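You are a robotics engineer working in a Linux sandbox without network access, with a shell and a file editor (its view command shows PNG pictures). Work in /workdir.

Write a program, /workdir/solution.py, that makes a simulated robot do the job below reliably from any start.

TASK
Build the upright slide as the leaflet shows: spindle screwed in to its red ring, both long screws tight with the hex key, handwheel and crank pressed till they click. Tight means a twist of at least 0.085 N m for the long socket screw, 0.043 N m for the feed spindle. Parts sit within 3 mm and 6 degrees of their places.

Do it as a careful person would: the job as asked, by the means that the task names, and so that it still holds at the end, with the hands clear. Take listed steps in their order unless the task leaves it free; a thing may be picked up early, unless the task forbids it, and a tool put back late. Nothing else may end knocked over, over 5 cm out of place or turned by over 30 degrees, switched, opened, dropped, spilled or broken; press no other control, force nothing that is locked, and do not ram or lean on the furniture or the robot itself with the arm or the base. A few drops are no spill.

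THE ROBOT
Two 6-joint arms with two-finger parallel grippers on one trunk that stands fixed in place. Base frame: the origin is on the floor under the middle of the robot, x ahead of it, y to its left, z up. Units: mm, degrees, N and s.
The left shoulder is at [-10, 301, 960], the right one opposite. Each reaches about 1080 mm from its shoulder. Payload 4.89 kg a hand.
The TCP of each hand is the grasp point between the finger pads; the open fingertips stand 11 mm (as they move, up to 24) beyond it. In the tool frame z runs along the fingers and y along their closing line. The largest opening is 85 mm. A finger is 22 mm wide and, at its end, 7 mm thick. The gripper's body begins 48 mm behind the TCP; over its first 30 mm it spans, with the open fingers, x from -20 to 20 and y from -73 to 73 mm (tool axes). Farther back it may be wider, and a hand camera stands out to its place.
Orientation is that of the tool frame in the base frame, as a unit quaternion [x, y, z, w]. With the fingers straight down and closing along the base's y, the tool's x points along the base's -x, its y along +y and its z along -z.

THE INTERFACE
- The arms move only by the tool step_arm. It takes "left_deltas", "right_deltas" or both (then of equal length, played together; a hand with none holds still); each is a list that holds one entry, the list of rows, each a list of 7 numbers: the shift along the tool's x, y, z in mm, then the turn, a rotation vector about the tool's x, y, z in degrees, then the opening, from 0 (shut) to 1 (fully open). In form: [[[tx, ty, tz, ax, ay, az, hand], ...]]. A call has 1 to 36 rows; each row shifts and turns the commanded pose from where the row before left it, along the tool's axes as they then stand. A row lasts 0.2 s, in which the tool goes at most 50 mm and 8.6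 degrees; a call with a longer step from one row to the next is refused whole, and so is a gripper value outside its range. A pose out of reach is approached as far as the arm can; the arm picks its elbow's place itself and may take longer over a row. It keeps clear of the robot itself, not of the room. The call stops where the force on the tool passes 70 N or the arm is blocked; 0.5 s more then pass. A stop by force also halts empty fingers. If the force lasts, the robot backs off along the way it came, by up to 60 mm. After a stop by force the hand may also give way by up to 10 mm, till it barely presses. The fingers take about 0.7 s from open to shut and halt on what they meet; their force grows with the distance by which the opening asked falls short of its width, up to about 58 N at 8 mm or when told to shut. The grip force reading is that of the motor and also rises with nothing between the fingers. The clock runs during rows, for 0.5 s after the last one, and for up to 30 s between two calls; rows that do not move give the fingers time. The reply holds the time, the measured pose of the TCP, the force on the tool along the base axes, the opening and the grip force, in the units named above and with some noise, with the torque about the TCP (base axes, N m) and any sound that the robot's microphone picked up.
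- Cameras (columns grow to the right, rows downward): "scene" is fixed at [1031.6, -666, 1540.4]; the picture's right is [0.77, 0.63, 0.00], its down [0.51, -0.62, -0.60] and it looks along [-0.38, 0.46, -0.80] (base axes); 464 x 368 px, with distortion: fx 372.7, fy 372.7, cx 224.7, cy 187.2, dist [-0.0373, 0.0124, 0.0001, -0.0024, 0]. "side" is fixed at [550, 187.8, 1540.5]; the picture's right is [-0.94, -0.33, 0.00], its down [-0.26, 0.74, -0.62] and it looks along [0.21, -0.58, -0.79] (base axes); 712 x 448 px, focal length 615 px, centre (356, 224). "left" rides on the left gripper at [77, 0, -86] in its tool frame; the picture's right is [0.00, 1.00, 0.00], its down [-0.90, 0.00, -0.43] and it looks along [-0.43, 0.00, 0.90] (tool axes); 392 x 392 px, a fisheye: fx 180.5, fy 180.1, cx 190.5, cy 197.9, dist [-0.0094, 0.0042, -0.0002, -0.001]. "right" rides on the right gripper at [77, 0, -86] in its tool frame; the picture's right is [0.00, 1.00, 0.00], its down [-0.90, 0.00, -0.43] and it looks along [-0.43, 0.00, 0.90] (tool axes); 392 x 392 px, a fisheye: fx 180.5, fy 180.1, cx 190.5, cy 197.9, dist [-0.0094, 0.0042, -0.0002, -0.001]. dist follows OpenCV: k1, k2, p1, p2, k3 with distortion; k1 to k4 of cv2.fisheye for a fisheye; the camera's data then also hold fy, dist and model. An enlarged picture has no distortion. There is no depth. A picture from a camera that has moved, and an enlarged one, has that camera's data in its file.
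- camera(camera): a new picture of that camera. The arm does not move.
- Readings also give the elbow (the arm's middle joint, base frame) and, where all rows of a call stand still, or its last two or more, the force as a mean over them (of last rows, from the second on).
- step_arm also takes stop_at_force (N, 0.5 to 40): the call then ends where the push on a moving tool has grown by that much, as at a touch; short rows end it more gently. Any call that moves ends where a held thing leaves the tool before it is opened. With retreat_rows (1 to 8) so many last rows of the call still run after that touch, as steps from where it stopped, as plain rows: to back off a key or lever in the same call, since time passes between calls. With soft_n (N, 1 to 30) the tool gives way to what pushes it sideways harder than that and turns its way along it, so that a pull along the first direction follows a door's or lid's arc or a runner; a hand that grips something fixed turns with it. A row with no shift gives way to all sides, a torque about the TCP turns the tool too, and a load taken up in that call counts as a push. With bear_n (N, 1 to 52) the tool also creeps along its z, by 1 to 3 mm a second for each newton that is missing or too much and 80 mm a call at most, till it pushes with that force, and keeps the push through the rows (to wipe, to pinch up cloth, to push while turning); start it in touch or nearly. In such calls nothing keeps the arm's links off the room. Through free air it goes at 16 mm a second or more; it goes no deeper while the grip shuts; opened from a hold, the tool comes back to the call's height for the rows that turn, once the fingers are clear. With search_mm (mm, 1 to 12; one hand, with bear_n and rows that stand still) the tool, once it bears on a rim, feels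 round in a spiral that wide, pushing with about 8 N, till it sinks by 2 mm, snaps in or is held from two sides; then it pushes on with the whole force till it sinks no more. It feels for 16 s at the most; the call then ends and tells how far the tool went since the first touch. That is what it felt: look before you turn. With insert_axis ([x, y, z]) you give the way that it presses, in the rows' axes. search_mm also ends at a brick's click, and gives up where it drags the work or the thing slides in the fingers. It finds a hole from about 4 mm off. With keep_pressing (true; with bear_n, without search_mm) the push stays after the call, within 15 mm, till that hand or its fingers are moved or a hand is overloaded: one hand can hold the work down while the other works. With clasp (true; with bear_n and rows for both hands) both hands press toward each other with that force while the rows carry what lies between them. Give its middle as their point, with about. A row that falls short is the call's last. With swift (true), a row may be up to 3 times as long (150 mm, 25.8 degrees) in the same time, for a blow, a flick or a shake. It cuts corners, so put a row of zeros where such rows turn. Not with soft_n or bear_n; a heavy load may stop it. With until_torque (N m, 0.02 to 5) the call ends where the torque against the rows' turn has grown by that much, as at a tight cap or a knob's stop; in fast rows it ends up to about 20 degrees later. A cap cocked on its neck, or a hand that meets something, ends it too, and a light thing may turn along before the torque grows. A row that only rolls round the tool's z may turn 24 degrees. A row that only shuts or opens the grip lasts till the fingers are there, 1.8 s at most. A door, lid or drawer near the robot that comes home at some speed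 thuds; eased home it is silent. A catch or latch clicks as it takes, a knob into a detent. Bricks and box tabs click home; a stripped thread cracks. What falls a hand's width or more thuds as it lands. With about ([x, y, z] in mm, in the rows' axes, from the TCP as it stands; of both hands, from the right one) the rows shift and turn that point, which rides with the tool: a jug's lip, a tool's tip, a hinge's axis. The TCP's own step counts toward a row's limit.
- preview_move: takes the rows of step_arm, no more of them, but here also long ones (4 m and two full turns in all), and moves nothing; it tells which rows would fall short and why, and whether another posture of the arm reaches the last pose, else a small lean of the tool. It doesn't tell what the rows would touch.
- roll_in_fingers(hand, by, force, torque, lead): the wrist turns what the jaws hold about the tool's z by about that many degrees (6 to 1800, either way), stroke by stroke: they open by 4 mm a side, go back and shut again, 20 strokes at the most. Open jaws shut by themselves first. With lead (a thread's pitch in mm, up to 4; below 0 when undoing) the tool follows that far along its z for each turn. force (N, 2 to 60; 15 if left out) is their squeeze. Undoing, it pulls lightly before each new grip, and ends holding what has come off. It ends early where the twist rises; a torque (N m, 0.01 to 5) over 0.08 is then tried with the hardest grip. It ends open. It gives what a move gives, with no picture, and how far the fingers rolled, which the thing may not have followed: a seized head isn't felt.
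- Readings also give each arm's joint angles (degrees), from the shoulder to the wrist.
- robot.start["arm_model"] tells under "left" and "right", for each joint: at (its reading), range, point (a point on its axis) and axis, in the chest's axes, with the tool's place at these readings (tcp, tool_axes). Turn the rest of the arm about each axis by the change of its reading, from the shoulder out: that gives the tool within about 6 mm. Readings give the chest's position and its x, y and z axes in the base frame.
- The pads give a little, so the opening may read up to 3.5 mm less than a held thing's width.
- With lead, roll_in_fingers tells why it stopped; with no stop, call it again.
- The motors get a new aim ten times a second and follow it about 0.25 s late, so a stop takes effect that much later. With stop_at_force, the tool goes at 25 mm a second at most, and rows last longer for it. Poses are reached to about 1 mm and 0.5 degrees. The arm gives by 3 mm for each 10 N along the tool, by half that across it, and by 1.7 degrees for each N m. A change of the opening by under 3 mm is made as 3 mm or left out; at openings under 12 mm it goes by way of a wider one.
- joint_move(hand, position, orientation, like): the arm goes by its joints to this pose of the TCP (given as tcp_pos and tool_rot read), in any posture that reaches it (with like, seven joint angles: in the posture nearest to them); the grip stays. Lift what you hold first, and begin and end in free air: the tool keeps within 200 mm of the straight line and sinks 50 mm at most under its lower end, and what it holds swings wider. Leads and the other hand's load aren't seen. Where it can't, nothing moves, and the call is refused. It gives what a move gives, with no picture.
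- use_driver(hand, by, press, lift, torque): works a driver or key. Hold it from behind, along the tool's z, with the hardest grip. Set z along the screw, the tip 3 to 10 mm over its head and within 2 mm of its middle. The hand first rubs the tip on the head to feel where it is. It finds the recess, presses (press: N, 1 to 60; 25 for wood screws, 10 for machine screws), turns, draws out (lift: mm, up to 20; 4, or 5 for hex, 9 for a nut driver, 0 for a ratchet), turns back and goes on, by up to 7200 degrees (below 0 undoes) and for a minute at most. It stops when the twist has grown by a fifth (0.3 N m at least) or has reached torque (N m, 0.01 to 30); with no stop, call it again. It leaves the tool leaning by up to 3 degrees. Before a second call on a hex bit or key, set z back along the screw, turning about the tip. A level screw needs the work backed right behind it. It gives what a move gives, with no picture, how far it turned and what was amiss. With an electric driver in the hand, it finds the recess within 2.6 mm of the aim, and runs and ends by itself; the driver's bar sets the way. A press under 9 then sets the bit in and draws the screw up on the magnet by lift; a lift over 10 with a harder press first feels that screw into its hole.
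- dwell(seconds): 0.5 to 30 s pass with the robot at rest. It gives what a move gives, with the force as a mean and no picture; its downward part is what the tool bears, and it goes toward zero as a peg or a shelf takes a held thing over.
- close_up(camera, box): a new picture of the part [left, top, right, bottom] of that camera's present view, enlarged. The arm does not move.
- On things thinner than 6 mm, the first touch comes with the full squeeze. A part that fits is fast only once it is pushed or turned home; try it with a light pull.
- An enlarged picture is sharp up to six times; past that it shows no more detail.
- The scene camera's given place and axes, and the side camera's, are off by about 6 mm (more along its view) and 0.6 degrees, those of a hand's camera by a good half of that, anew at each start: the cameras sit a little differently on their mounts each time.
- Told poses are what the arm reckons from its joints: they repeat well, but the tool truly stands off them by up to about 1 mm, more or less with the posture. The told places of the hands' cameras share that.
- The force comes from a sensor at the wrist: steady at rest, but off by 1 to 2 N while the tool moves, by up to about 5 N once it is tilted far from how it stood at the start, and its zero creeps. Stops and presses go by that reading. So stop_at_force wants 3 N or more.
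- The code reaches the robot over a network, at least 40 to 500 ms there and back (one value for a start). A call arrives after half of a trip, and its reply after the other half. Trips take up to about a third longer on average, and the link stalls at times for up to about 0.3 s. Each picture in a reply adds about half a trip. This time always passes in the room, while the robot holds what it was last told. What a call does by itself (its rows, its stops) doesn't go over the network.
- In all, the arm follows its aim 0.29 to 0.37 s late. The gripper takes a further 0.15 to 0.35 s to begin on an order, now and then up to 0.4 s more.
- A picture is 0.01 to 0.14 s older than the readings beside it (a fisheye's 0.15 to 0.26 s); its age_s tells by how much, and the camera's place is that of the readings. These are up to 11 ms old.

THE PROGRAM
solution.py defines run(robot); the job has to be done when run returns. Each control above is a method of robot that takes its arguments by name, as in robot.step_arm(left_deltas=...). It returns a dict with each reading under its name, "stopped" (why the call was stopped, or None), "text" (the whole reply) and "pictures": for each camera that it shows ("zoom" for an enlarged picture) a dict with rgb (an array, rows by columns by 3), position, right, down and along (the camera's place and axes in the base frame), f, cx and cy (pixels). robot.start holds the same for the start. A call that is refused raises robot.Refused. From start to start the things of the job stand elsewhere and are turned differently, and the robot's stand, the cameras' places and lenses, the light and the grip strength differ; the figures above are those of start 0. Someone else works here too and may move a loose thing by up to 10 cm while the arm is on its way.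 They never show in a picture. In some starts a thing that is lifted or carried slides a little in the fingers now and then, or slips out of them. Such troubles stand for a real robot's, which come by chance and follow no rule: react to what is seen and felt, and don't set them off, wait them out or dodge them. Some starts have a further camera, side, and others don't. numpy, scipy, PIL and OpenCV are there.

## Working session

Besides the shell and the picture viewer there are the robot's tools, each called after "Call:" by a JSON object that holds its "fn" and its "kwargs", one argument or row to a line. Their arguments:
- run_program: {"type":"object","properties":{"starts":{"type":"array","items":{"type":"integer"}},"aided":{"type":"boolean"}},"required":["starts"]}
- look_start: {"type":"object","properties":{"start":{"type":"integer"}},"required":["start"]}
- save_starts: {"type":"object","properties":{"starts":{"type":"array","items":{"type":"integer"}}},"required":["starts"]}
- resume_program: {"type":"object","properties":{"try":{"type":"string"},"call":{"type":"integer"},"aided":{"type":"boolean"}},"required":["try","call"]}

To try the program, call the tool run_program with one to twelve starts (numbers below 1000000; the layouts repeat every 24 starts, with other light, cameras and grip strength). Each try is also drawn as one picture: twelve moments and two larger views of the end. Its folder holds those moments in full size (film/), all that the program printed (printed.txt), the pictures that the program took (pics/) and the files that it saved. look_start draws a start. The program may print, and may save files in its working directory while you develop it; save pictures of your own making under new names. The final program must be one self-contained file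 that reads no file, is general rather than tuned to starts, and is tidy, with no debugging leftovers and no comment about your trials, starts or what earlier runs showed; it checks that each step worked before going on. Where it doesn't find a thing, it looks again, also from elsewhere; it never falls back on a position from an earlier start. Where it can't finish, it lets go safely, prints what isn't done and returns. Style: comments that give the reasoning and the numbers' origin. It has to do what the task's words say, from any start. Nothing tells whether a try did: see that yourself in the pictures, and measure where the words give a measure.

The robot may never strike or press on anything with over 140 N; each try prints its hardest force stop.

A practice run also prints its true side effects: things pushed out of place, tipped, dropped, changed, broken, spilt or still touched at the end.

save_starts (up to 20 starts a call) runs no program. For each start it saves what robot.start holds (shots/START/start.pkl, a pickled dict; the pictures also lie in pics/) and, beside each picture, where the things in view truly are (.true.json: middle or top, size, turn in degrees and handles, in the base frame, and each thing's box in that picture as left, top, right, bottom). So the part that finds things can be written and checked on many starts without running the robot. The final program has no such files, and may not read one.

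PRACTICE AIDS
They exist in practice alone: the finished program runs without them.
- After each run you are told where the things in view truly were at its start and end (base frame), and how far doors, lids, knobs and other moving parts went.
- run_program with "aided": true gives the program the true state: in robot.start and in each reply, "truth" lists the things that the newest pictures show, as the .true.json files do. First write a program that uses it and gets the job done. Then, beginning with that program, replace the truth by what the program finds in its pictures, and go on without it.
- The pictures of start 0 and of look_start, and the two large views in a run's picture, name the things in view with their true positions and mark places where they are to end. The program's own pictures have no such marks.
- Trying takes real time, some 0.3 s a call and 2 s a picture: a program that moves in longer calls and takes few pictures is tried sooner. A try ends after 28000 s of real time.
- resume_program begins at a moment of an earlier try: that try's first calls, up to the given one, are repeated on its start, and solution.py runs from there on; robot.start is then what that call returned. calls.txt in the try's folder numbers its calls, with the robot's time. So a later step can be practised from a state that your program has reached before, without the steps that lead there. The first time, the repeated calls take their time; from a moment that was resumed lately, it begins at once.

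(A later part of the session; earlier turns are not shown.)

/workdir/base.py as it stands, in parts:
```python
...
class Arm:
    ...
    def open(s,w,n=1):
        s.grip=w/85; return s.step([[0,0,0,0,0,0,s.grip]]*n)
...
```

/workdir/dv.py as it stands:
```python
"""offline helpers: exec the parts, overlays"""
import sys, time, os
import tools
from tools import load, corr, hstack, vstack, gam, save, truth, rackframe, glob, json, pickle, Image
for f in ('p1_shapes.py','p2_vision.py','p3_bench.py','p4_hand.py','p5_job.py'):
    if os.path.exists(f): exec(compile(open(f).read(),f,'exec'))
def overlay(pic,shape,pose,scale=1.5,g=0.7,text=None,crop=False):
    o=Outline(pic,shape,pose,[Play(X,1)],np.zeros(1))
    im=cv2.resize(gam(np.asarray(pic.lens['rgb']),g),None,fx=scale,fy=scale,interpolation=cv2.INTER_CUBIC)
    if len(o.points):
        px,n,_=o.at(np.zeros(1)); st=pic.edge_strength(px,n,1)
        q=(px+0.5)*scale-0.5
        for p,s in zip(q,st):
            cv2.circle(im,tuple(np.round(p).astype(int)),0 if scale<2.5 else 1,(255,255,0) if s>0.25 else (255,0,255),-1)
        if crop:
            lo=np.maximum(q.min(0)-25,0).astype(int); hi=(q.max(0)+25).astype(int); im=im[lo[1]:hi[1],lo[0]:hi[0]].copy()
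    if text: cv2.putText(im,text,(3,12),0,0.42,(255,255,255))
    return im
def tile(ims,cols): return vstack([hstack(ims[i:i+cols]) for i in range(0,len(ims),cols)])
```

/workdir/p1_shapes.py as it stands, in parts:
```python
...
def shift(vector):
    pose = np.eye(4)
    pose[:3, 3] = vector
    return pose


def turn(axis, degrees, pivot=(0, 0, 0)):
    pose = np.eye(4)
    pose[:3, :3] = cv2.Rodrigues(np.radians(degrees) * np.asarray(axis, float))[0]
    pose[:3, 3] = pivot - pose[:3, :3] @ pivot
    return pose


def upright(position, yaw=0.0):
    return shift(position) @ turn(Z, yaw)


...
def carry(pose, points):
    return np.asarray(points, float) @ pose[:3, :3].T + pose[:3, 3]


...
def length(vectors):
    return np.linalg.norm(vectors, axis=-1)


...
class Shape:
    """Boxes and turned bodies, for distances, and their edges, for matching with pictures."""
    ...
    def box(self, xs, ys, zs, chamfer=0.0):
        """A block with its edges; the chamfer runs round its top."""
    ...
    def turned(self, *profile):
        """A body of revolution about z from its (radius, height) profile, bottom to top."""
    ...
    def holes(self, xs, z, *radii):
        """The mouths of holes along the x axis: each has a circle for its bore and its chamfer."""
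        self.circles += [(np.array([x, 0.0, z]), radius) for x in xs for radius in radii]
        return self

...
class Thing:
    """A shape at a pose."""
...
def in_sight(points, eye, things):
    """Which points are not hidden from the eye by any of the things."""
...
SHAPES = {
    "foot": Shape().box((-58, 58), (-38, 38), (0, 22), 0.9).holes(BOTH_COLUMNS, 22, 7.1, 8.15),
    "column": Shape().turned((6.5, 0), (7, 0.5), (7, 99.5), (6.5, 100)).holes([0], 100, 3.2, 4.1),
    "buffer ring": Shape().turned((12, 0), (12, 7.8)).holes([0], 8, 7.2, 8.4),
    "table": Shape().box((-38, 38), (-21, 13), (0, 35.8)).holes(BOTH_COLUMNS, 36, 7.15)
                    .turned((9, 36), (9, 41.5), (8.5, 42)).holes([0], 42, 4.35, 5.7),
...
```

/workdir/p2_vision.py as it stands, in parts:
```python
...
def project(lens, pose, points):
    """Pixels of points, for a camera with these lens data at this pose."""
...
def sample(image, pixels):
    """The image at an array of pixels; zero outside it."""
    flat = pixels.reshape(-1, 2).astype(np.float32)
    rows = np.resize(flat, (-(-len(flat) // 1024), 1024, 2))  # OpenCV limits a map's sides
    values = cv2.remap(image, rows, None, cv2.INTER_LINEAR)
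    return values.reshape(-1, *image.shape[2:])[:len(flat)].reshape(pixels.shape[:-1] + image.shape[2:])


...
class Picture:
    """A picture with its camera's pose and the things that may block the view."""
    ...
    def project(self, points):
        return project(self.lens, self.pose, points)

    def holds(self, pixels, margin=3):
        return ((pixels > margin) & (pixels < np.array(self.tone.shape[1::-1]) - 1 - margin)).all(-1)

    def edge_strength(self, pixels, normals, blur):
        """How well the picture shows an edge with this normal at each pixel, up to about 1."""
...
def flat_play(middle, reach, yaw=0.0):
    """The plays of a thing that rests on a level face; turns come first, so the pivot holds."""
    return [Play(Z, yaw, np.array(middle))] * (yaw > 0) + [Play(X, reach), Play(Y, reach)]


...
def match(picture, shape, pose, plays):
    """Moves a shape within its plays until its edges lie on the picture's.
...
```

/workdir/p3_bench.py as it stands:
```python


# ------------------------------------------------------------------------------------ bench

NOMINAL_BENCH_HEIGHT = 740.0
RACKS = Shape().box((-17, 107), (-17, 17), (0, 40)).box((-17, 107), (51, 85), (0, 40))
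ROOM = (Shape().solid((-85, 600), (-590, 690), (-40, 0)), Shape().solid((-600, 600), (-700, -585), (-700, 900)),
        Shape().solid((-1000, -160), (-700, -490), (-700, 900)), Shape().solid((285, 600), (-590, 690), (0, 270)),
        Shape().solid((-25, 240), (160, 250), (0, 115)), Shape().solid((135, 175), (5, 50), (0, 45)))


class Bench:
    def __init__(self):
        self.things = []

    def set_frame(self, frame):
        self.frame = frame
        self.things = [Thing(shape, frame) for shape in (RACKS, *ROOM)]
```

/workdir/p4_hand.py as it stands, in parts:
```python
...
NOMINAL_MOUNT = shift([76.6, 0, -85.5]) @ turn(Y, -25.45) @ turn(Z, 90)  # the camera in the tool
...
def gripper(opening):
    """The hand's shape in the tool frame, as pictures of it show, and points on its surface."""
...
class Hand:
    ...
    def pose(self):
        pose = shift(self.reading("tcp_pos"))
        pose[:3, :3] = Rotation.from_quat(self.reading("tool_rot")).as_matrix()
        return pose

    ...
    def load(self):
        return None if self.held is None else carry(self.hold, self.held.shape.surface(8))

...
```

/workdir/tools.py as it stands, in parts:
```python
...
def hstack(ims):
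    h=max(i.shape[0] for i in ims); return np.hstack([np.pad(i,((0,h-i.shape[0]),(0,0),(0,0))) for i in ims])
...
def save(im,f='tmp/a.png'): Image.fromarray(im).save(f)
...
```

Call:
{"fn": "run_program", "kwargs": {
  "starts": [0,10,18,21,5,20],
  "aided": true
}}

```text
start 0: the program ran to its end; ended at 88 s after 57 calls; force stops 0; side effects: none; picture: runs/021_start0/film.png
truly, at the start (base frame, mm): slide foot middle [836.0, -300.0, 751.0], turned 58.0 degrees; guide column middle [685.0, -190.0, 794.0], turned -90.0 degrees; red buffer ring middle [665.0, -272.0, 744.0], turned 32.0 degrees; guide column middle [730.0, -190.0, 794.0], turned -90.0 degrees; red buffer ring middle [836.0, -531.0, 744.0], turned -68.0 degrees; slide table middle [633.0, -77.0, 761.0], turned -90.0 degrees; thrust ring middle [671.0, -317.0, 743.0], turned 68.0 degrees; head plate middle [703.0, -364.0, 748.0], turned -175.0 degrees; graduated collar middle [652.0, -508.0, 746.0], turned -6.0 degrees; long socket screw middle [684.0, -122.0, 806.0], turned -90.0 degrees; long socket screw middle [720.0, -122.0, 806.0], turned -90.0 degrees; feed spindle middle [775.0, -190.0, 786.0], turned -90.0 degrees; slide handwheel middle [710.0, -440.0, 748.0], turned 87.0 degrees; crank handle middle [613.0, -183.0, 746.0], turned 57.0 degrees; stepped shaft middle [680.0, -10.0, 774.0], turned -90.0 degrees; short shaft middle [715.0, -10.0, 767.0], turned -90.0 degrees
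truly, at the end (base frame, mm): slide foot middle [836.0, -300.0, 751.0], turned 58.0 degrees; guide column middle [685.0, -190.0, 794.0], turned -90.0 degrees; red buffer ring middle [665.0, -272.0, 744.0], turned 32.0 degrees; guide column middle [730.0, -190.0, 794.0], turned -90.0 degrees; red buffer ring middle [836.0, -531.0, 744.0], turned -68.0 degrees; slide table middle [633.0, -77.0, 761.0], turned -90.0 degrees; thrust ring middle [671.0, -317.0, 743.0], turned 68.0 degrees; head plate middle [703.0, -364.0, 748.0], turned -175.0 degrees; graduated collar middle [652.0, -508.0, 746.0], turned -6.0 degrees; long socket screw middle [684.0, -122.0, 806.0], turned -90.0 degrees; long socket screw middle [720.0, -122.0, 806.0], turned -90.0 degrees; feed spindle middle [775.0, -190.0, 786.0], turned -90.0 degrees; slide handwheel middle [710.0, -440.0, 748.0], turned 87.0 degrees; crank handle middle [613.0, -183.0, 746.0], turned 57.0 degrees; blue hex key middle [776.0, -122.0, 797.0], turned -90.0 degrees; black shaft middle [750.0, -10.0, 777.0], turned -90.0 degrees
parked [ 436.3  521.2 1090.6]
87.7

start 10: the program ran to its end; ended at 106 s after 54 calls; force stops 0; side effects: none; picture: runs/021_start10/film.png
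truly, at the start (base frame, mm): slide foot middle [719.0, 414.0, 751.0], turned -58.0 degrees; guide column middle [513.0, 456.0, 794.0], turned -45.0 degrees; red buffer ring middle [627.0, 461.0, 744.0], turned 75.0 degrees; guide column middle [545.0, 488.0, 794.0], turned -45.0 degrees; red buffer ring middle [816.0, 312.0, 744.0], turned -121.0 degrees; slide table middle [552.0, 374.0, 761.0], turned 6.0 degrees; thrust ring middle [704.0, 578.0, 743.0], turned -21.0 degrees; head plate middle [669.0, 277.0, 748.0], turned -65.0 degrees; graduated collar middle [782.0, 501.0, 746.0], turned 15.0 degrees; long socket screw middle [464.0, 503.0, 806.0], turned -45.0 degrees; long socket screw middle [489.0, 529.0, 806.0], turned -45.0 degrees; feed spindle middle [576.0, 520.0, 786.0], turned -45.0 degrees; slide handwheel middle [869.0, 251.0, 748.0], turned 136.0 degrees; crank handle middle [575.0, 649.0, 747.0], turned -30.0 degrees; blue hex key middle [529.0, 568.0, 797.0], turned -45.0 degrees; stepped shaft middle [382.0, 580.0, 774.0], turned -45.0 degrees
truly, at the end (base frame, mm): slide foot middle [719.0, 414.0, 751.0], turned -58.0 degrees; guide column middle [513.0, 456.0, 794.0], turned -45.0 degrees; red buffer ring middle [627.0, 461.0, 744.0], turned 75.0 degrees; guide column middle [545.0, 488.0, 794.0], turned -45.0 degrees; red buffer ring middle [816.0, 312.0, 744.0], turned -121.0 degrees; slide table middle [587.0, 337.0, 761.0], turned 6.0 degrees; thrust ring middle [704.0, 578.0, 743.0], turned -21.0 degrees; head plate middle [669.0, 277.0, 748.0], turned -65.0 degrees; graduated collar middle [782.0, 501.0, 746.0], turned 15.0 degrees; long socket screw middle [464.0, 503.0, 806.0], turned -45.0 degrees; long socket screw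 middle [489.0, 529.0, 806.0], turned -45.0 degrees; feed spindle middle [576.0, 520.0, 786.0], turned -45.0 degrees; slide handwheel middle [869.0, 251.0, 748.0], turned 136.0 degrees; crank handle middle [575.0, 649.0, 747.0], turned -30.0 degrees; leaflet middle [870.0, 641.0, 873.0], turned -49.0 degrees; blue hex key middle [529.0, 568.0, 797.0], turned -45.0 degrees
truly, parts that move: door turns from 0 (shut) to 100 (open) degrees: 0 at the start, 0 to 0 on the way, 0 at the end
parked [ 255.2  -82.5 1089.5]
105.2

start 18: the program ran to its end; ended at 143 s after 61 calls; force stops 0; side effects: none; picture: runs/021_start18/film.png
truly, at the start (base frame, mm): slide foot middle [896.0, -283.0, 751.0], turned 96.0 degrees; guide column middle [785.0, -90.0, 794.0], turned -90.0 degrees; red buffer ring middle [817.0, -367.0, 744.0], turned 91.0 degrees; guide column middle [830.0, -90.0, 794.0], turned -90.0 degrees; red buffer ring middle [799.0, -149.0, 744.0], turned -138.0 degrees; slide table middle [1015.0, 37.0, 761.0], turned 124.0 degrees; thrust ring middle [968.0, -403.0, 743.0], turned -77.0 degrees; head plate middle [814.0, -510.0, 748.0], turned -13.0 degrees; graduated collar middle [948.0, -139.0, 746.0], turned 147.0 degrees; long socket screw middle [784.0, -22.0, 806.0], turned -90.0 degrees; long socket screw middle [820.0, -22.0, 806.0], turned -90.0 degrees; feed spindle middle [875.0, -90.0, 786.0], turned -90.0 degrees; slide handwheel middle [744.0, -276.0, 748.0], turned -131.0 degrees; crank handle middle [1027.0, -126.0, 746.0], turned 146.0 degrees; stepped shaft middle [780.0, 90.0, 774.0], turned -90.0 degrees; door middle [150.0, -606.0, 999.0], turned to 0.0 degrees (shut 0.0, open 100.0)
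truly, at the end (base frame, mm): slide foot middle [896.0, -283.0, 751.0], turned 96.0 degrees; guide column middle [785.0, -90.0, 794.0], turned -90.0 degrees; red buffer ring middle [817.0, -367.0, 744.0], turned 91.0 degrees; guide column middle [830.0, -90.0, 794.0], turned -90.0 degrees; red buffer ring middle [799.0, -149.0, 744.0], turned -138.0 degrees; slide table middle [1015.0, 37.0, 761.0], turned 124.0 degrees; thrust ring middle [968.0, -403.0, 743.0], turned -77.0 degrees; head plate middle [814.0, -510.0, 748.0], turned -13.0 degrees; graduated collar middle [948.0, -139.0, 746.0], turned 147.0 degrees; long socket screw middle [784.0, -22.0, 806.0], turned -90.0 degrees; long socket screw middle [820.0, -22.0, 806.0], turned -90.0 degrees; feed spindle middle [875.0, -90.0, 786.0], turned -90.0 degrees; slide handwheel middle [744.0, -276.0, 748.0], turned -131.0 degrees; crank handle middle [1027.0, -126.0, 746.0], turned 146.0 degrees; leaflet middle [1189.0, -210.0, 873.0], turned -82.0 degrees; blue hex key middle [876.0, -22.0, 797.0], turned -90.0 degrees
truly, parts that move: door turns from 0 (shut) to 100 (open) degrees: 0 at the start, 0 to 0 on the way, 0 at the end
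parked [ 436.9  520.5 1090. ]
142.6

start 21: the program ran to its end; ended at 107 s after 51 calls; force stops 0; side effects: none; picture: runs/021_start21/film.png
truly, at the start (base frame, mm): slide foot middle [825.0, -579.0, 751.0], turned -8.0 degrees; guide column middle [735.0, -190.0, 794.0], turned -90.0 degrees; red buffer ring middle [771.0, -284.0, 744.0], turned 23.0 degrees; guide column middle [780.0, -190.0, 794.0], turned -90.0 degrees; red buffer ring middle [847.0, -324.0, 744.0], turned -159.0 degrees; slide table middle [929.0, -391.0, 761.0], turned -79.0 degrees; thrust ring middle [790.0, -347.0, 743.0], turned 116.0 degrees; head plate middle [818.0, -415.0, 748.0], turned -90.0 degrees; graduated collar middle [787.0, -157.0, 746.0], turned 89.0 degrees; long socket screw middle [734.0, -122.0, 806.0], turned -90.0 degrees; long socket screw middle [770.0, -122.0, 806.0], turned -90.0 degrees; feed spindle middle [825.0, -190.0, 786.0], turned -90.0 degrees; slide handwheel middle [694.0, -300.0, 748.0], turned 138.0 degrees; crank handle middle [888.0, -234.0, 746.0], turned 123.0 degrees; stepped shaft middle [730.0, -10.0, 774.0], turned -90.0 degrees; short shaft middle [765.0, -10.0, 767.0], turned -90.0 degrees
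truly, at the end (base frame, mm): slide foot middle [825.0, -579.0, 751.0], turned -8.0 degrees; guide column middle [735.0, -190.0, 794.0], turned -90.0 degrees; red buffer ring middle [771.0, -284.0, 744.0], turned 23.0 degrees; guide column middle [780.0, -190.0, 794.0], turned -90.0 degrees; red buffer ring middle [847.0, -324.0, 744.0], turned -159.0 degrees; slide table middle [929.0, -391.0, 761.0], turned -79.0 degrees; thrust ring middle [790.0, -347.0, 743.0], turned 116.0 degrees; head plate middle [818.0, -415.0, 748.0], turned -90.0 degrees; graduated collar middle [787.0, -157.0, 746.0], turned 89.0 degrees; long socket screw middle [734.0, -122.0, 806.0], turned -90.0 degrees; long socket screw middle [770.0, -122.0, 806.0], turned -90.0 degrees; feed spindle middle [825.0, -190.0, 786.0], turned -90.0 degrees; slide handwheel middle [694.0, -300.0, 748.0], turned 138.0 degrees; crank handle middle [888.0, -234.0, 746.0], turned 123.0 degrees; blue hex key middle [826.0, -122.0, 797.0], turned -90.0 degrees; black shaft middle [800.0, -10.0, 777.0], turned -90.0 degrees
truly, parts that move: door turns from 0 (shut) to 100 (open) degrees: 0 at the start, 0 to 0 on the way, 0 at the end
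parked [ 436.1  520.4 1090.1]
105.8

start 5: the program ran to its end; ended at 97 s after 54 calls; force stops 0; side effects: none; picture: runs/021_start5/film.png
truly, at the start (base frame, mm): slide foot middle [794.0, -253.0, 751.0], turned 115.0 degrees; guide column middle [685.0, -140.0, 794.0], turned -90.0 degrees; red buffer ring middle [810.0, -459.0, 744.0], turned 175.0 degrees; guide column middle [730.0, -140.0, 794.0], turned -90.0 degrees; red buffer ring middle [620.0, -124.0, 744.0], turned 29.0 degrees; slide table middle [668.0, -273.0, 761.0], turned 82.0 degrees; thrust ring middle [954.0, -94.0, 743.0], turned -54.0 degrees; head plate middle [835.0, -380.0, 748.0], turned -70.0 degrees; graduated collar middle [902.0, -313.0, 746.0], turned -165.0 degrees; long socket screw middle [684.0, -72.0, 806.0], turned -90.0 degrees; long socket screw middle [720.0, -72.0, 806.0], turned -90.0 degrees; feed spindle middle [775.0, -140.0, 786.0], turned -90.0 degrees; slide handwheel middle [706.0, -402.0, 748.0], turned -31.0 degrees; crank handle middle [737.0, -13.0, 746.0], turned -87.0 degrees; stepped shaft middle [680.0, 40.0, 774.0], turned -90.0 degrees; gear spacer middle [670.0, 140.0, 744.0], turned -90.0 degrees
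truly, at the end (base frame, mm): slide foot middle [794.0, -253.0, 751.0], turned 115.0 degrees; guide column middle [685.0, -140.0, 794.0], turned -90.0 degrees; red buffer ring middle [810.0, -459.0, 744.0], turned 175.0 degrees; guide column middle [730.0, -140.0, 794.0], turned -90.0 degrees; red buffer ring middle [620.0, -124.0, 744.0], turned 29.0 degrees; slide table middle [668.0, -273.0, 761.0], turned 82.0 degrees; thrust ring middle [954.0, -94.0, 743.0], turned -54.0 degrees; head plate middle [835.0, -380.0, 748.0], turned -70.0 degrees; graduated collar middle [902.0, -313.0, 746.0], turned -165.0 degrees; long socket screw middle [684.0, -72.0, 806.0], turned -90.0 degrees; long socket screw middle [720.0, -72.0, 806.0], turned -90.0 degrees; feed spindle middle [775.0, -140.0, 786.0], turned -90.0 degrees; slide handwheel middle [706.0, -402.0, 748.0], turned -31.0 degrees; crank handle middle [737.0, -13.0, 746.0], turned -87.0 degrees; blue hex key middle [776.0, -72.0, 797.0], turned -90.0 degrees; cover screw middle [820.0, 40.0, 761.0], turned -90.0 degrees
parked [ 436.9  521.1 1089.9]
96.4

start 20: the program ran to its end; ended at 92 s after 57 calls; force stops 0; side effects: none; picture: runs/021_start20/film.png
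truly, at the start (base frame, mm): slide foot middle [777.0, 396.0, 751.0], turned -115.0 degrees; guide column middle [513.0, 456.0, 794.0], turned -45.0 degrees; red buffer ring middle [461.0, 417.0, 744.0], turned -91.0 degrees; guide column middle [545.0, 488.0, 794.0], turned -45.0 degrees; red buffer ring middle [804.0, 264.0, 744.0], turned 146.0 degrees; slide table middle [636.0, 384.0, 761.0], turned -137.0 degrees; thrust ring middle [536.0, 644.0, 743.0], turned 148.0 degrees; head plate middle [713.0, 217.0, 748.0], turned -35.0 degrees; graduated collar middle [847.0, 327.0, 746.0], turned 134.0 degrees; long socket screw middle [464.0, 503.0, 806.0], turned -45.0 degrees; long socket screw middle [489.0, 529.0, 806.0], turned -45.0 degrees; feed spindle middle [576.0, 520.0, 786.0], turned -45.0 degrees; slide handwheel middle [556.0, 416.0, 748.0], turned 63.0 degrees; crank handle middle [624.0, 681.0, 746.0], turned 26.0 degrees; blue hex key middle [529.0, 568.0, 797.0], turned -45.0 degrees; black shaft middle [431.0, 629.0, 777.0], turned -45.0 degrees
truly, at the end (base frame, mm): slide foot middle [777.0, 396.0, 751.0], turned -115.0 degrees; guide column middle [513.0, 456.0, 794.0], turned -45.0 degrees; red buffer ring middle [461.0, 417.0, 744.0], turned -91.0 degrees; guide column middle [545.0, 488.0, 794.0], turned -45.0 degrees; red buffer ring middle [804.0, 264.0, 744.0], turned 146.0 degrees; slide table middle [636.0, 384.0, 761.0], turned -137.0 degrees; thrust ring middle [536.0, 644.0, 743.0], turned 148.0 degrees; head plate middle [713.0, 217.0, 748.0], turned -35.0 degrees; graduated collar middle [847.0, 327.0, 746.0], turned 134.0 degrees; long socket screw middle [464.0, 503.0, 806.0], turned -45.0 degrees; long socket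 screw middle [489.0, 529.0, 806.0], turned -45.0 degrees; feed spindle middle [576.0, 520.0, 786.0], turned -45.0 degrees; slide handwheel middle [556.0, 416.0, 748.0], turned 63.0 degrees; crank handle middle [624.0, 681.0, 746.0], turned 26.0 degrees; blue hex key middle [529.0, 568.0, 797.0], turned -45.0 degrees; black shaft middle [431.0, 629.0, 777.0], turned -45.0 degrees
truly, parts that move: door turns from 0 (shut) to 100 (open) degrees: 0 at the start, 0 to 0 on the way, 0 at the end
parked [ 254.9  -81.7 1090.3]
91.2
```

```bash
cd /workdir && cat > a2.py <<'EOF'
from dv import *
for s in sys.argv[1:]:
    D=pickle.load(open(glob.glob(f'runs/021_start{s}/**/data.pkl',recursive=True)[0],'rb'))
    print(s,D['hand'],[(t if isinstance(t,str) else t[0],l['rgb'].shape[:2],round(l['f'])) for t,l,_,_ in D['out']])
    ims=[cv2.resize(l['rgb'],(256,256),interpolation=cv2.INTER_AREA) for t,l,_,_ in D['out']]
    save(tile(ims,7),f'tmp/a{s}.png')
EOF
python3 a2.py 0 10
```

```text
0 right [('racks', (392, 392), 227), ('survey', (392, 392), 91), ('survey', (392, 392), 91), ('survey', (392, 392), 91), ('survey', (392, 392), 91), ('cal', (392, 392), 691), ('cal', (392, 392), 832), ('cal', (392, 392), 959), ('cal', (392, 392), 640), ('cal', (392, 392), 568), ('cal', (392, 392), 850), ('cal', (392, 392), 683), ('cal', (392, 392), 682), ('crank', (392, 392), 827), ('spindle', (392, 392), 831), ('collar', (392, 392), 739), ('head plate', (392, 392), 376), ('screw', (392, 392), 837), ('screw', (392, 392), 827), ('buffer ring', (392, 392), 748), ('buffer ring', (392, 392), 757), ('foot', (392, 392), 318), ('handwheel', (392, 392), 485), ('table', (392, 392), 381), ('thrust ring', (392, 392), 825)]
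10 left [('racks', (392, 392), 225), ('survey', (392, 392), 91), ('survey', (392, 392), 91), ('survey', (392, 392), 91), ('survey', (392, 392), 274), ('cal', (392, 392), 687), ('cal', (392, 392), 827), ('cal', (392, 392), 960), ('cal', (392, 392), 640), ('cal', (392, 392), 769), ('cal', (392, 392), 850), ('cal', (392, 392), 683), ('cal', (392, 392), 682), ('key', (392, 392), 416), ('crank', (392, 392), 827), ('spindle', (392, 392), 827), ('collar', (392, 392), 735), ('head plate', (392, 392), 381), ('screw', (392, 392), 826), ('screw', (392, 392), 832), ('buffer ring', (392, 392), 756), ('buffer ring', (392, 392), 756), ('foot', (392, 392), 319), ('handwheel', (392, 392), 495), ('table', (392, 392), 373), ('thrust ring', (392, 392), 822)]
```

View /workdir/tmp/a10.png

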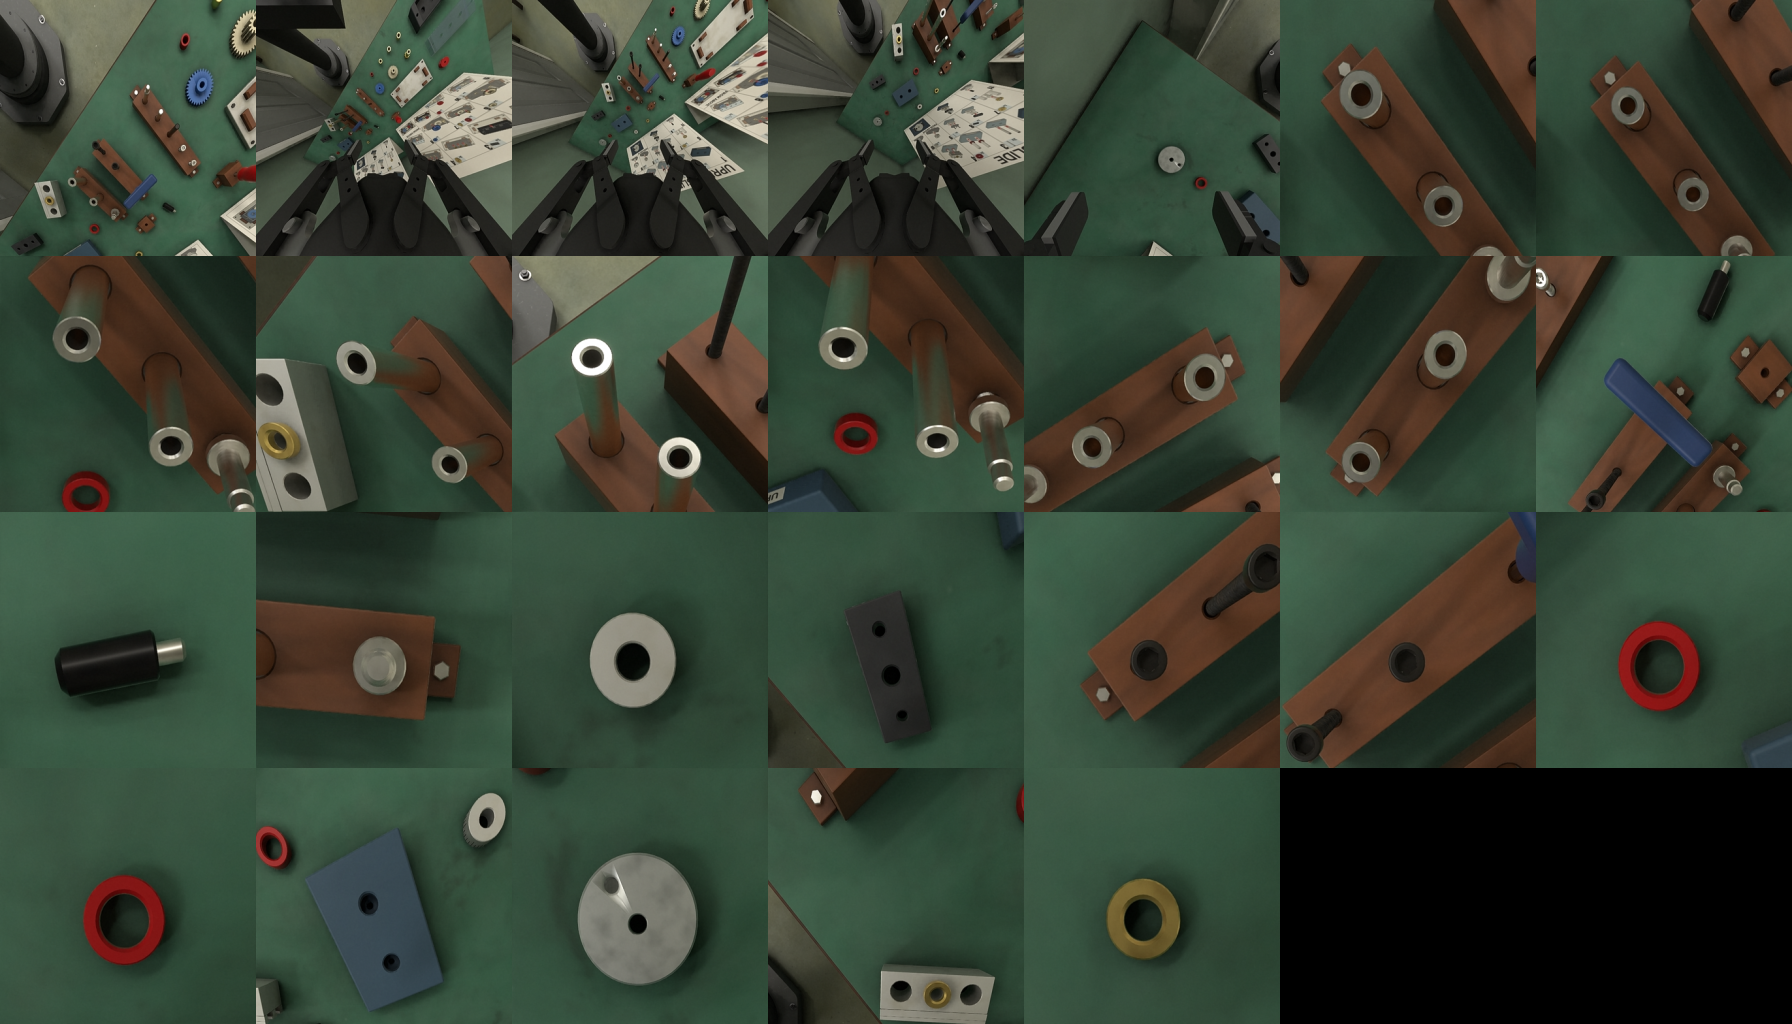

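```bash
cd /workdir && cat > a3.py <<'EOF'
from dv import *
TOP=Shape().turned((7,-0.5),(6.5,0)).holes([0],0,3.2,4.1)
def data(s,run=21): return pickle.load(open(glob.glob(f'runs/{run:03d}_start{s}/**/data.pkl',recursive=True)[0],'rb'))
def calib(D,verbose=False):
    frame=D['frame']; tops=carry(frame,[[0,0,104],[45,0,104]]); obs=[]
    for t,l,tool,w in D['out']:
        if t=='cal':
            p=Picture(l,tool@NOMINAL_MOUNT,tool)
            for i,top in enumerate(tops):
                m=match(p,TOP,shift(top),flat_play(top,10))
                if m.quality>0.5: obs.append((p,i,p.project(m.pose[:3,3]),m.quality))
                elif verbose: print('miss',i,m.quality)
    def mount(x): return NOMINAL_MOUNT@shift(x[:3])@turn(x[3:6]/(length(x[3:6])+1e-12),length(x[3:6]))
    def res(x,prior=True):
        A=tops+np.array([[x[6],x[7],x[10]],[x[8],x[9],x[10]]])
        r=[(project(p.lens,p.tool@mount(x),A[i])-px)*length(A[i]-p.eye)/p.lens['f'] for p,i,px,q in obs]
        return np.r_[np.ravel(r)/0.2,x[:6]/[4,4,6,.4,.4,.4]] if prior else np.array(r)
    sol=least_squares(res,np.zeros(11)+1e-3,loss='soft_l1'); x=sol.x
    sd=np.sqrt(np.diag(np.linalg.inv(sol.jac.T@sol.jac)))
    if verbose:
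        np.set_printoptions(precision=2,suppress=True,linewidth=200)
        print(x,'\n',sd); print(res(x,False).T, np.round([o[3] for o in obs],2))
    return mount(x),740+x[10]
if __name__=='__main__':
  for s in (0,5,10,18,20,21):
    print(s); calib(data(s),True)
EOF
python3 a3.py
```

```text
0
[ 0.54 -1.52 -7.09 -0.23 -0.06  0.   -0.08  0.19 -0.13  0.23 -1.65] 
 [0.33 0.42 0.82 0.1  0.1  0.07 0.1  0.09 0.13 0.11 0.46]
[[ 0.25  0.14  0.05  0.06  0.13  0.04 -0.28 -0.33 -0.08  0.07 -0.08  0.01 -0.03 -0.16 -0.03  0.14]
 [ 0.11  0.18  0.12  0.05 -0.22 -0.22  0.02 -0.06 -0.01 -0.11 -0.09 -0.16  0.07  0.01  0.06  0.11]] [0.95 0.9  0.92 0.91 0.95 0.93 0.98 0.97 0.88 0.9  0.88 0.94 0.93 0.96 0.92 0.94]
5
[-0.05  2.25 -4.08  0.36  0.41 -0.28 -0.04  0.06 -0.01  0.13 -0.09] 
 [0.34 0.31 0.55 0.09 0.1  0.07 0.1  0.09 0.11 0.1  0.42]
[[ 0.28  0.27  0.01  0.01 -0.07 -0.03  0.06  0.02  0.01  0.13 -0.04 -0.02 -0.05 -0.15 -0.14 -0.15]
 [ 0.1   0.04 -0.08 -0.    0.08  0.09  0.04  0.06 -0.02 -0.07 -0.08 -0.13 -0.1  -0.15  0.09  0.07]] [0.91 0.91 0.91 0.9  0.94 0.94 0.95 0.96 0.98 0.94 0.94 0.92 0.91 0.97 0.92 0.95]
10
[ 2.19 -2.52 -0.17  0.09 -0.01  0.19 -0.33  0.42 -0.4   0.48 -0.1 ] 
 [0.3  0.26 0.35 0.08 0.1  0.07 0.09 0.09 0.09 0.1  0.22]
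[[-0.14 -0.05 -0.03  0.04 -0.07 -0.17  0.04 -0.09  0.18  0.11 -0.02 -0.05  0.09  0.03  0.03  0.09]
 [-0.03  0.03 -0.02 -0.01  0.15  0.03  0.07  0.03 -0.01 -0.07 -0.1  -0.11  0.04  0.1  -0.03 -0.09]] [0.92 0.86 0.91 0.89 0.92 0.93 0.89 0.89 0.99 1.   0.9  0.9  0.91 0.86 0.89 0.86]
18
[ 2.27  3.5   2.55  0.26  0.05 -0.41  0.12 -0.84  0.2  -0.87 -0.89] 
 [0.35 0.46 0.75 0.08 0.1  0.07 0.1  0.11 0.09 0.11 0.69]
[[ 0.02  0.03  0.11  0.06  0.22  0.22 -0.21 -0.37 -0.23 -0.06  0.1   0.1  -0.13 -0.24  0.14  0.09]
 [-0.2  -0.23 -0.02  0.02 -0.    0.    0.    0.    0.02  0.05  0.01 -0.   -0.05 -0.04  0.25  0.27]] [0.89 0.88 0.89 0.91 0.9  0.93 0.97 0.95 1.   0.92 0.94 0.9  0.88 0.91 0.91 0.91]
20
[ 1.16  2.67 -1.37 -0.41 -0.22  0.01  0.3   0.42  0.25  0.48  0.04] 
 [0.31 0.27 0.36 0.09 0.1  0.08 0.1  0.09 0.1  0.1  0.22]
[[ 0.13  0.08 -0.04  0.04  0.03 -0.05 -0.07 -0.07  0.04  0.04 -0.13 -0.21  0.19  0.14 -0.08 -0.04]
 [ 0.12  0.07  0.02  0.06 -0.02 -0.06  0.1   0.08 -0.04  0.02 -0.02 -0.05 -0.04 -0.01 -0.13 -0.11]] [0.91 0.92 0.91 0.9  0.95 0.95 0.95 0.92 0.98 1.   0.92 0.92 0.91 0.93 0.91 0.91]
21
[-2.85  0.83  3.22  0.07  0.1  -0.44  0.31 -0.54  0.27 -0.42  0.28] 
 [0.3  0.32 0.5  0.08 0.1  0.07 0.08 0.08 0.09 0.1  0.44]
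[[ 0.13  0.11 -0.03 -0.02 -0.06 -0.06  0.01  0.04 -0.04 -0.11 -0.03 -0.06  0.08 -0.03 -0.04  0.11]
 [-0.13  0.03 -0.03  0.07  0.02 -0.17  0.18  0.07  0.09 -0.12  0.08 -0.11  0.03 -0.03 -0.06  0.01]] [0.87 0.83 0.89 0.9  0.88 0.87 0.93 0.91 0.92 0.87 0.9  0.85 0.82 0.85 0.88 0.89]
```

```bash
cd /workdir && cat > a4.py <<'EOF'
from a3 import *
def pics(s):
    D=data(s); M,z=calib(D); F=D['frame'].copy(); F[2,3]=z
    return D,F,[(t,Picture(l,tool@M,tool,[Thing(gripper(82)[0],tool)])) for t,l,tool,w in D['out']]
def ortho(p,F,xs,ys,z,s):
    gx,gy=np.meshgrid(np.arange(xs[0]*s,xs[1]*s+1)/s,np.arange(ys[1]*s,ys[0]*s-1,-1)/s)
    P=carry(F,np.stack([gx,gy,0*gx+z],-1)); im=sample(np.asarray(p.lens['rgb']),p.project(P)); im=gam(im,0.7).copy()
    st=10 if s>2.5 else 50
    for x in range(-(-xs[0]//st)*st,xs[1]+1,st):
        u=int((x-xs[0])*s); im[:8,u]=255; im[-8:,u]=255
        if x%(2*st)==0 or s<2.5: cv2.putText(im,str(x),(u+2,18),0,0.35,(255,255,0))
        for y in range(-(-ys[0]//st)*st,ys[1]+1,st): cv2.circle(im,(u,int((ys[1]-y)*s)),0 if s>2.5 else 1,(255,255,0),-1)
    for y in range(-(-ys[0]//st)*st,ys[1]+1,st):
        v=int((ys[1]-y)*s); im[v,:8]=255
        if y%(2*st)==0 or s<2.5: cv2.putText(im,str(y),(10,v+4),0,0.35,(255,255,0))
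    return im
if __name__=='__main__':
    D,F,P=pics(5)
    save(hstack([ortho(P[0][1],F,(-50,250),(-40,270),z,3) for z in (40,3)]))
EOF
python3 a4.py
```

```text
(no output)
```

View /workdir/tmp/a.png

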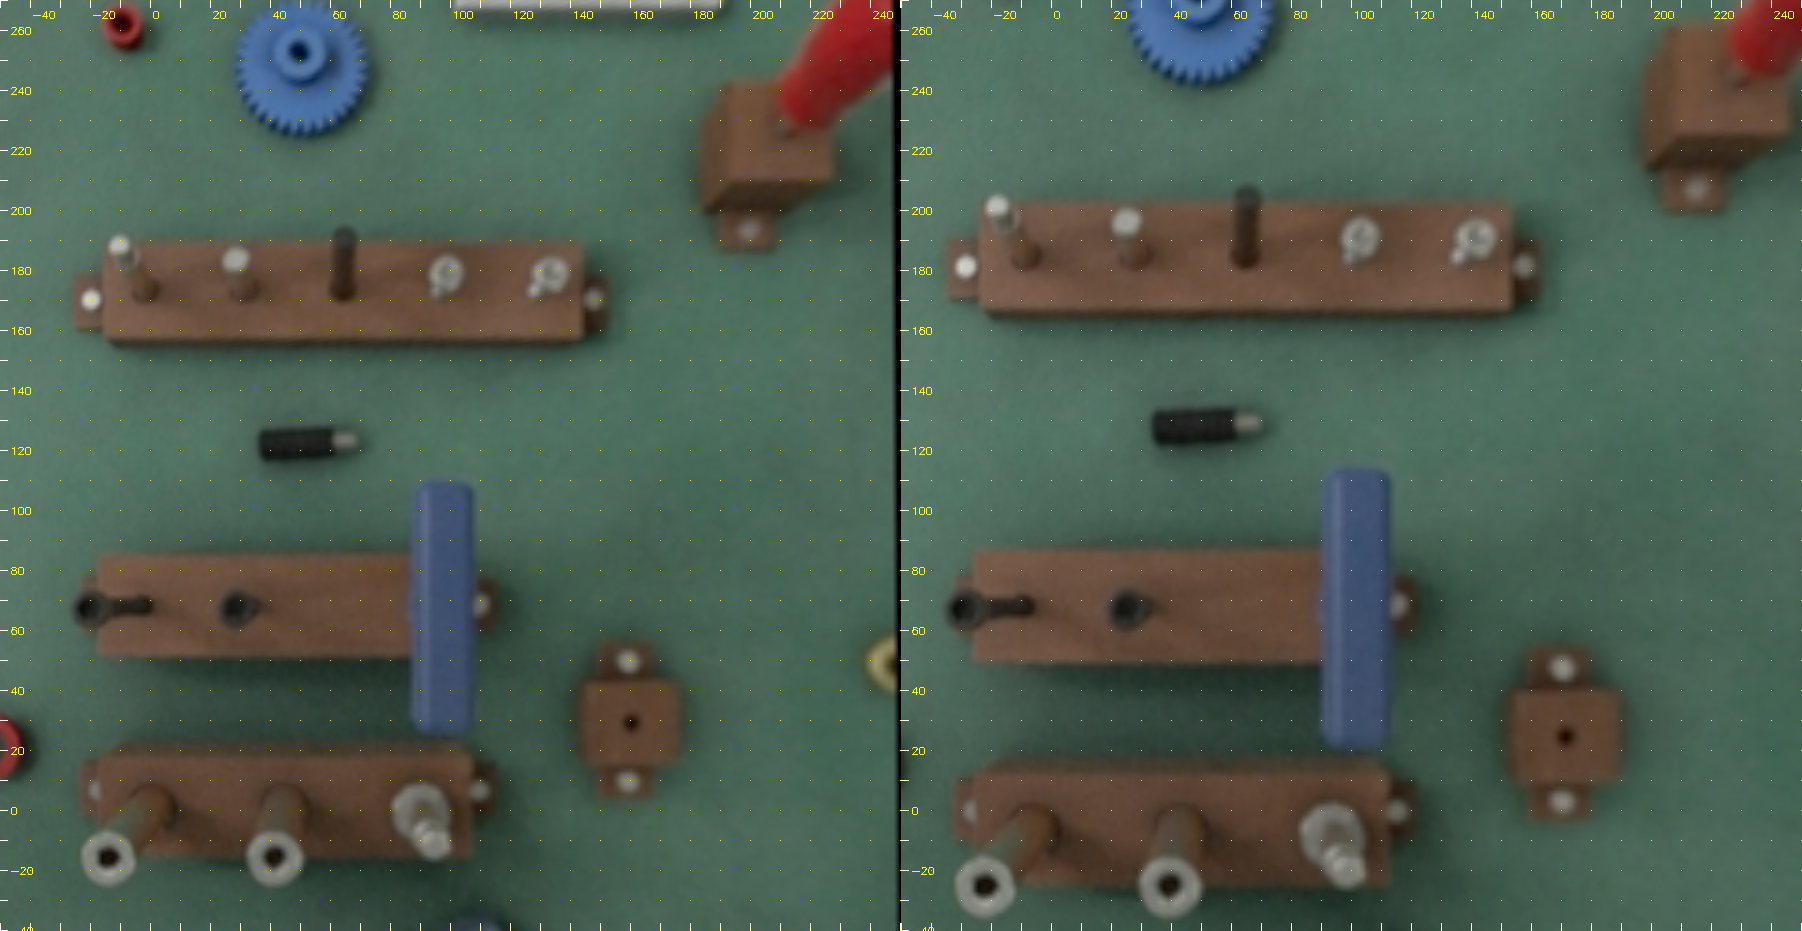

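```bash
cd /workdir && cat > a5.py <<'EOF'
from a4 import *
def fitbox(P,F,x0,tags,blk):
    x=np.array(x0,float)
    use=[p for t,p in P if (t if isinstance(t,str) else t[0]) in tags]
    for blur in (3.3,2.2,1.5,1,1):
        obs=[]
        for p in use:
            sh=Shape().box(x[:2],x[2:4],(0,x[4])); 
            for k,(a,b) in enumerate(sh.lines):
                if a[2]<1 and b[2]<1: continue
                t=np.linspace(0.03,0.97,40)[:,None]; W=carry(F,a+t*(b-a)); px=p.project(W); ok=p.holds(px)
                if ok.sum()<3: continue
                ok[ok]=in_sight(W[ok],p.eye,[Thing(sh,F)]+blk+p.blockers)
                tg=p.project(W+0.1*(F[:3,:3]@(b-a))/length(b-a))-px; n=tg[:,::-1]*[1,-1]/length(tg)[:,None]
                off=np.linspace(-4,4,33)*blur
                st=p.edge_strength(px[:,None]+n[:,None]*off[:,None],n[:,None],blur); j=st.argmax(1); ok&=st.max(1)>0.35
                if ok.any(): obs.append((p,k,t[ok],(px+n*off[j][:,None])[ok],n[ok]))
        def res(x):
            L=Shape().box(x[:2],x[2:4],(0,x[4])).lines
            return np.concatenate([((p.project(carry(F,L[k][0]+t*(L[k][1]-L[k][0])))-q)*n).sum(1) for p,k,t,q,n in obs]+[(x-x0)/3])
        x=least_squares(res,x,loss='cauchy').x
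    return x
np.set_printoptions(precision=1,suppress=True)
for s in (5,10,20,18):
    D,F,P=pics(s)
    blk=[Thing(SHAPES[k],F@upright([x,y,4],90),k) for k,x,y in (('column',0,0),('column',45,0),('spindle',90,0),('screw',0,68),('screw',36,68),('key',91,68))]
    tags=('racks','cal','screw','spindle','key','crank')
    print(s,fitbox(P,F,[-17,106,-16.5,16.5,39],tags,blk),fitbox(P,F,[-18,108,51,85,40],tags,blk),fitbox(P,F,[-20,148,163,197,15],tags,blk),fitbox(P,F,[152,186,10,42,10],tags,blk),fitbox(P,F,[195,230,213,247,30],tags,blk))
EOF
python3 a5.py
```

```text
5 [-18.2 107.7 -16.8  17.1  36. ] [-18.  107.3  51.3  85.   36.4] [-20.9 148.8 163.4 197.8  17.3] [150.7 185.6  10.5  39.7  13.2] [196.7 231.6 213.2 247.2  31.8]
10 [-18.  108.  -16.3  17.5  35.7] [-18.1 107.9  52.1  86.1  35.3] [-19.8 154.9 162.3 195.5  23.5] [158.4 195.    6.3  38.6 -11.6] [196.8 230.7 213.7 247.5  32.2]
20 [-17.5 108.4 -16.9  17.   35.8] [-17.6 103.2  51.4  85.2  35.3] [-18.6 155.1 161.2 194.4  24.3] [153.9 187.8  10.2  40.4   9.8] [197.5 231.5 213.1 246.8  31.4]
18 [-18.2 108.  -17.9  16.2  35.3] [-17.9 107.8  50.3  84.   35.6] [-20.6 150.2 164.3 198.6  16.6] [154.  187.8   9.7  39.2   9. ] [197.3 231.8 213.3 247.2  33.4]
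```

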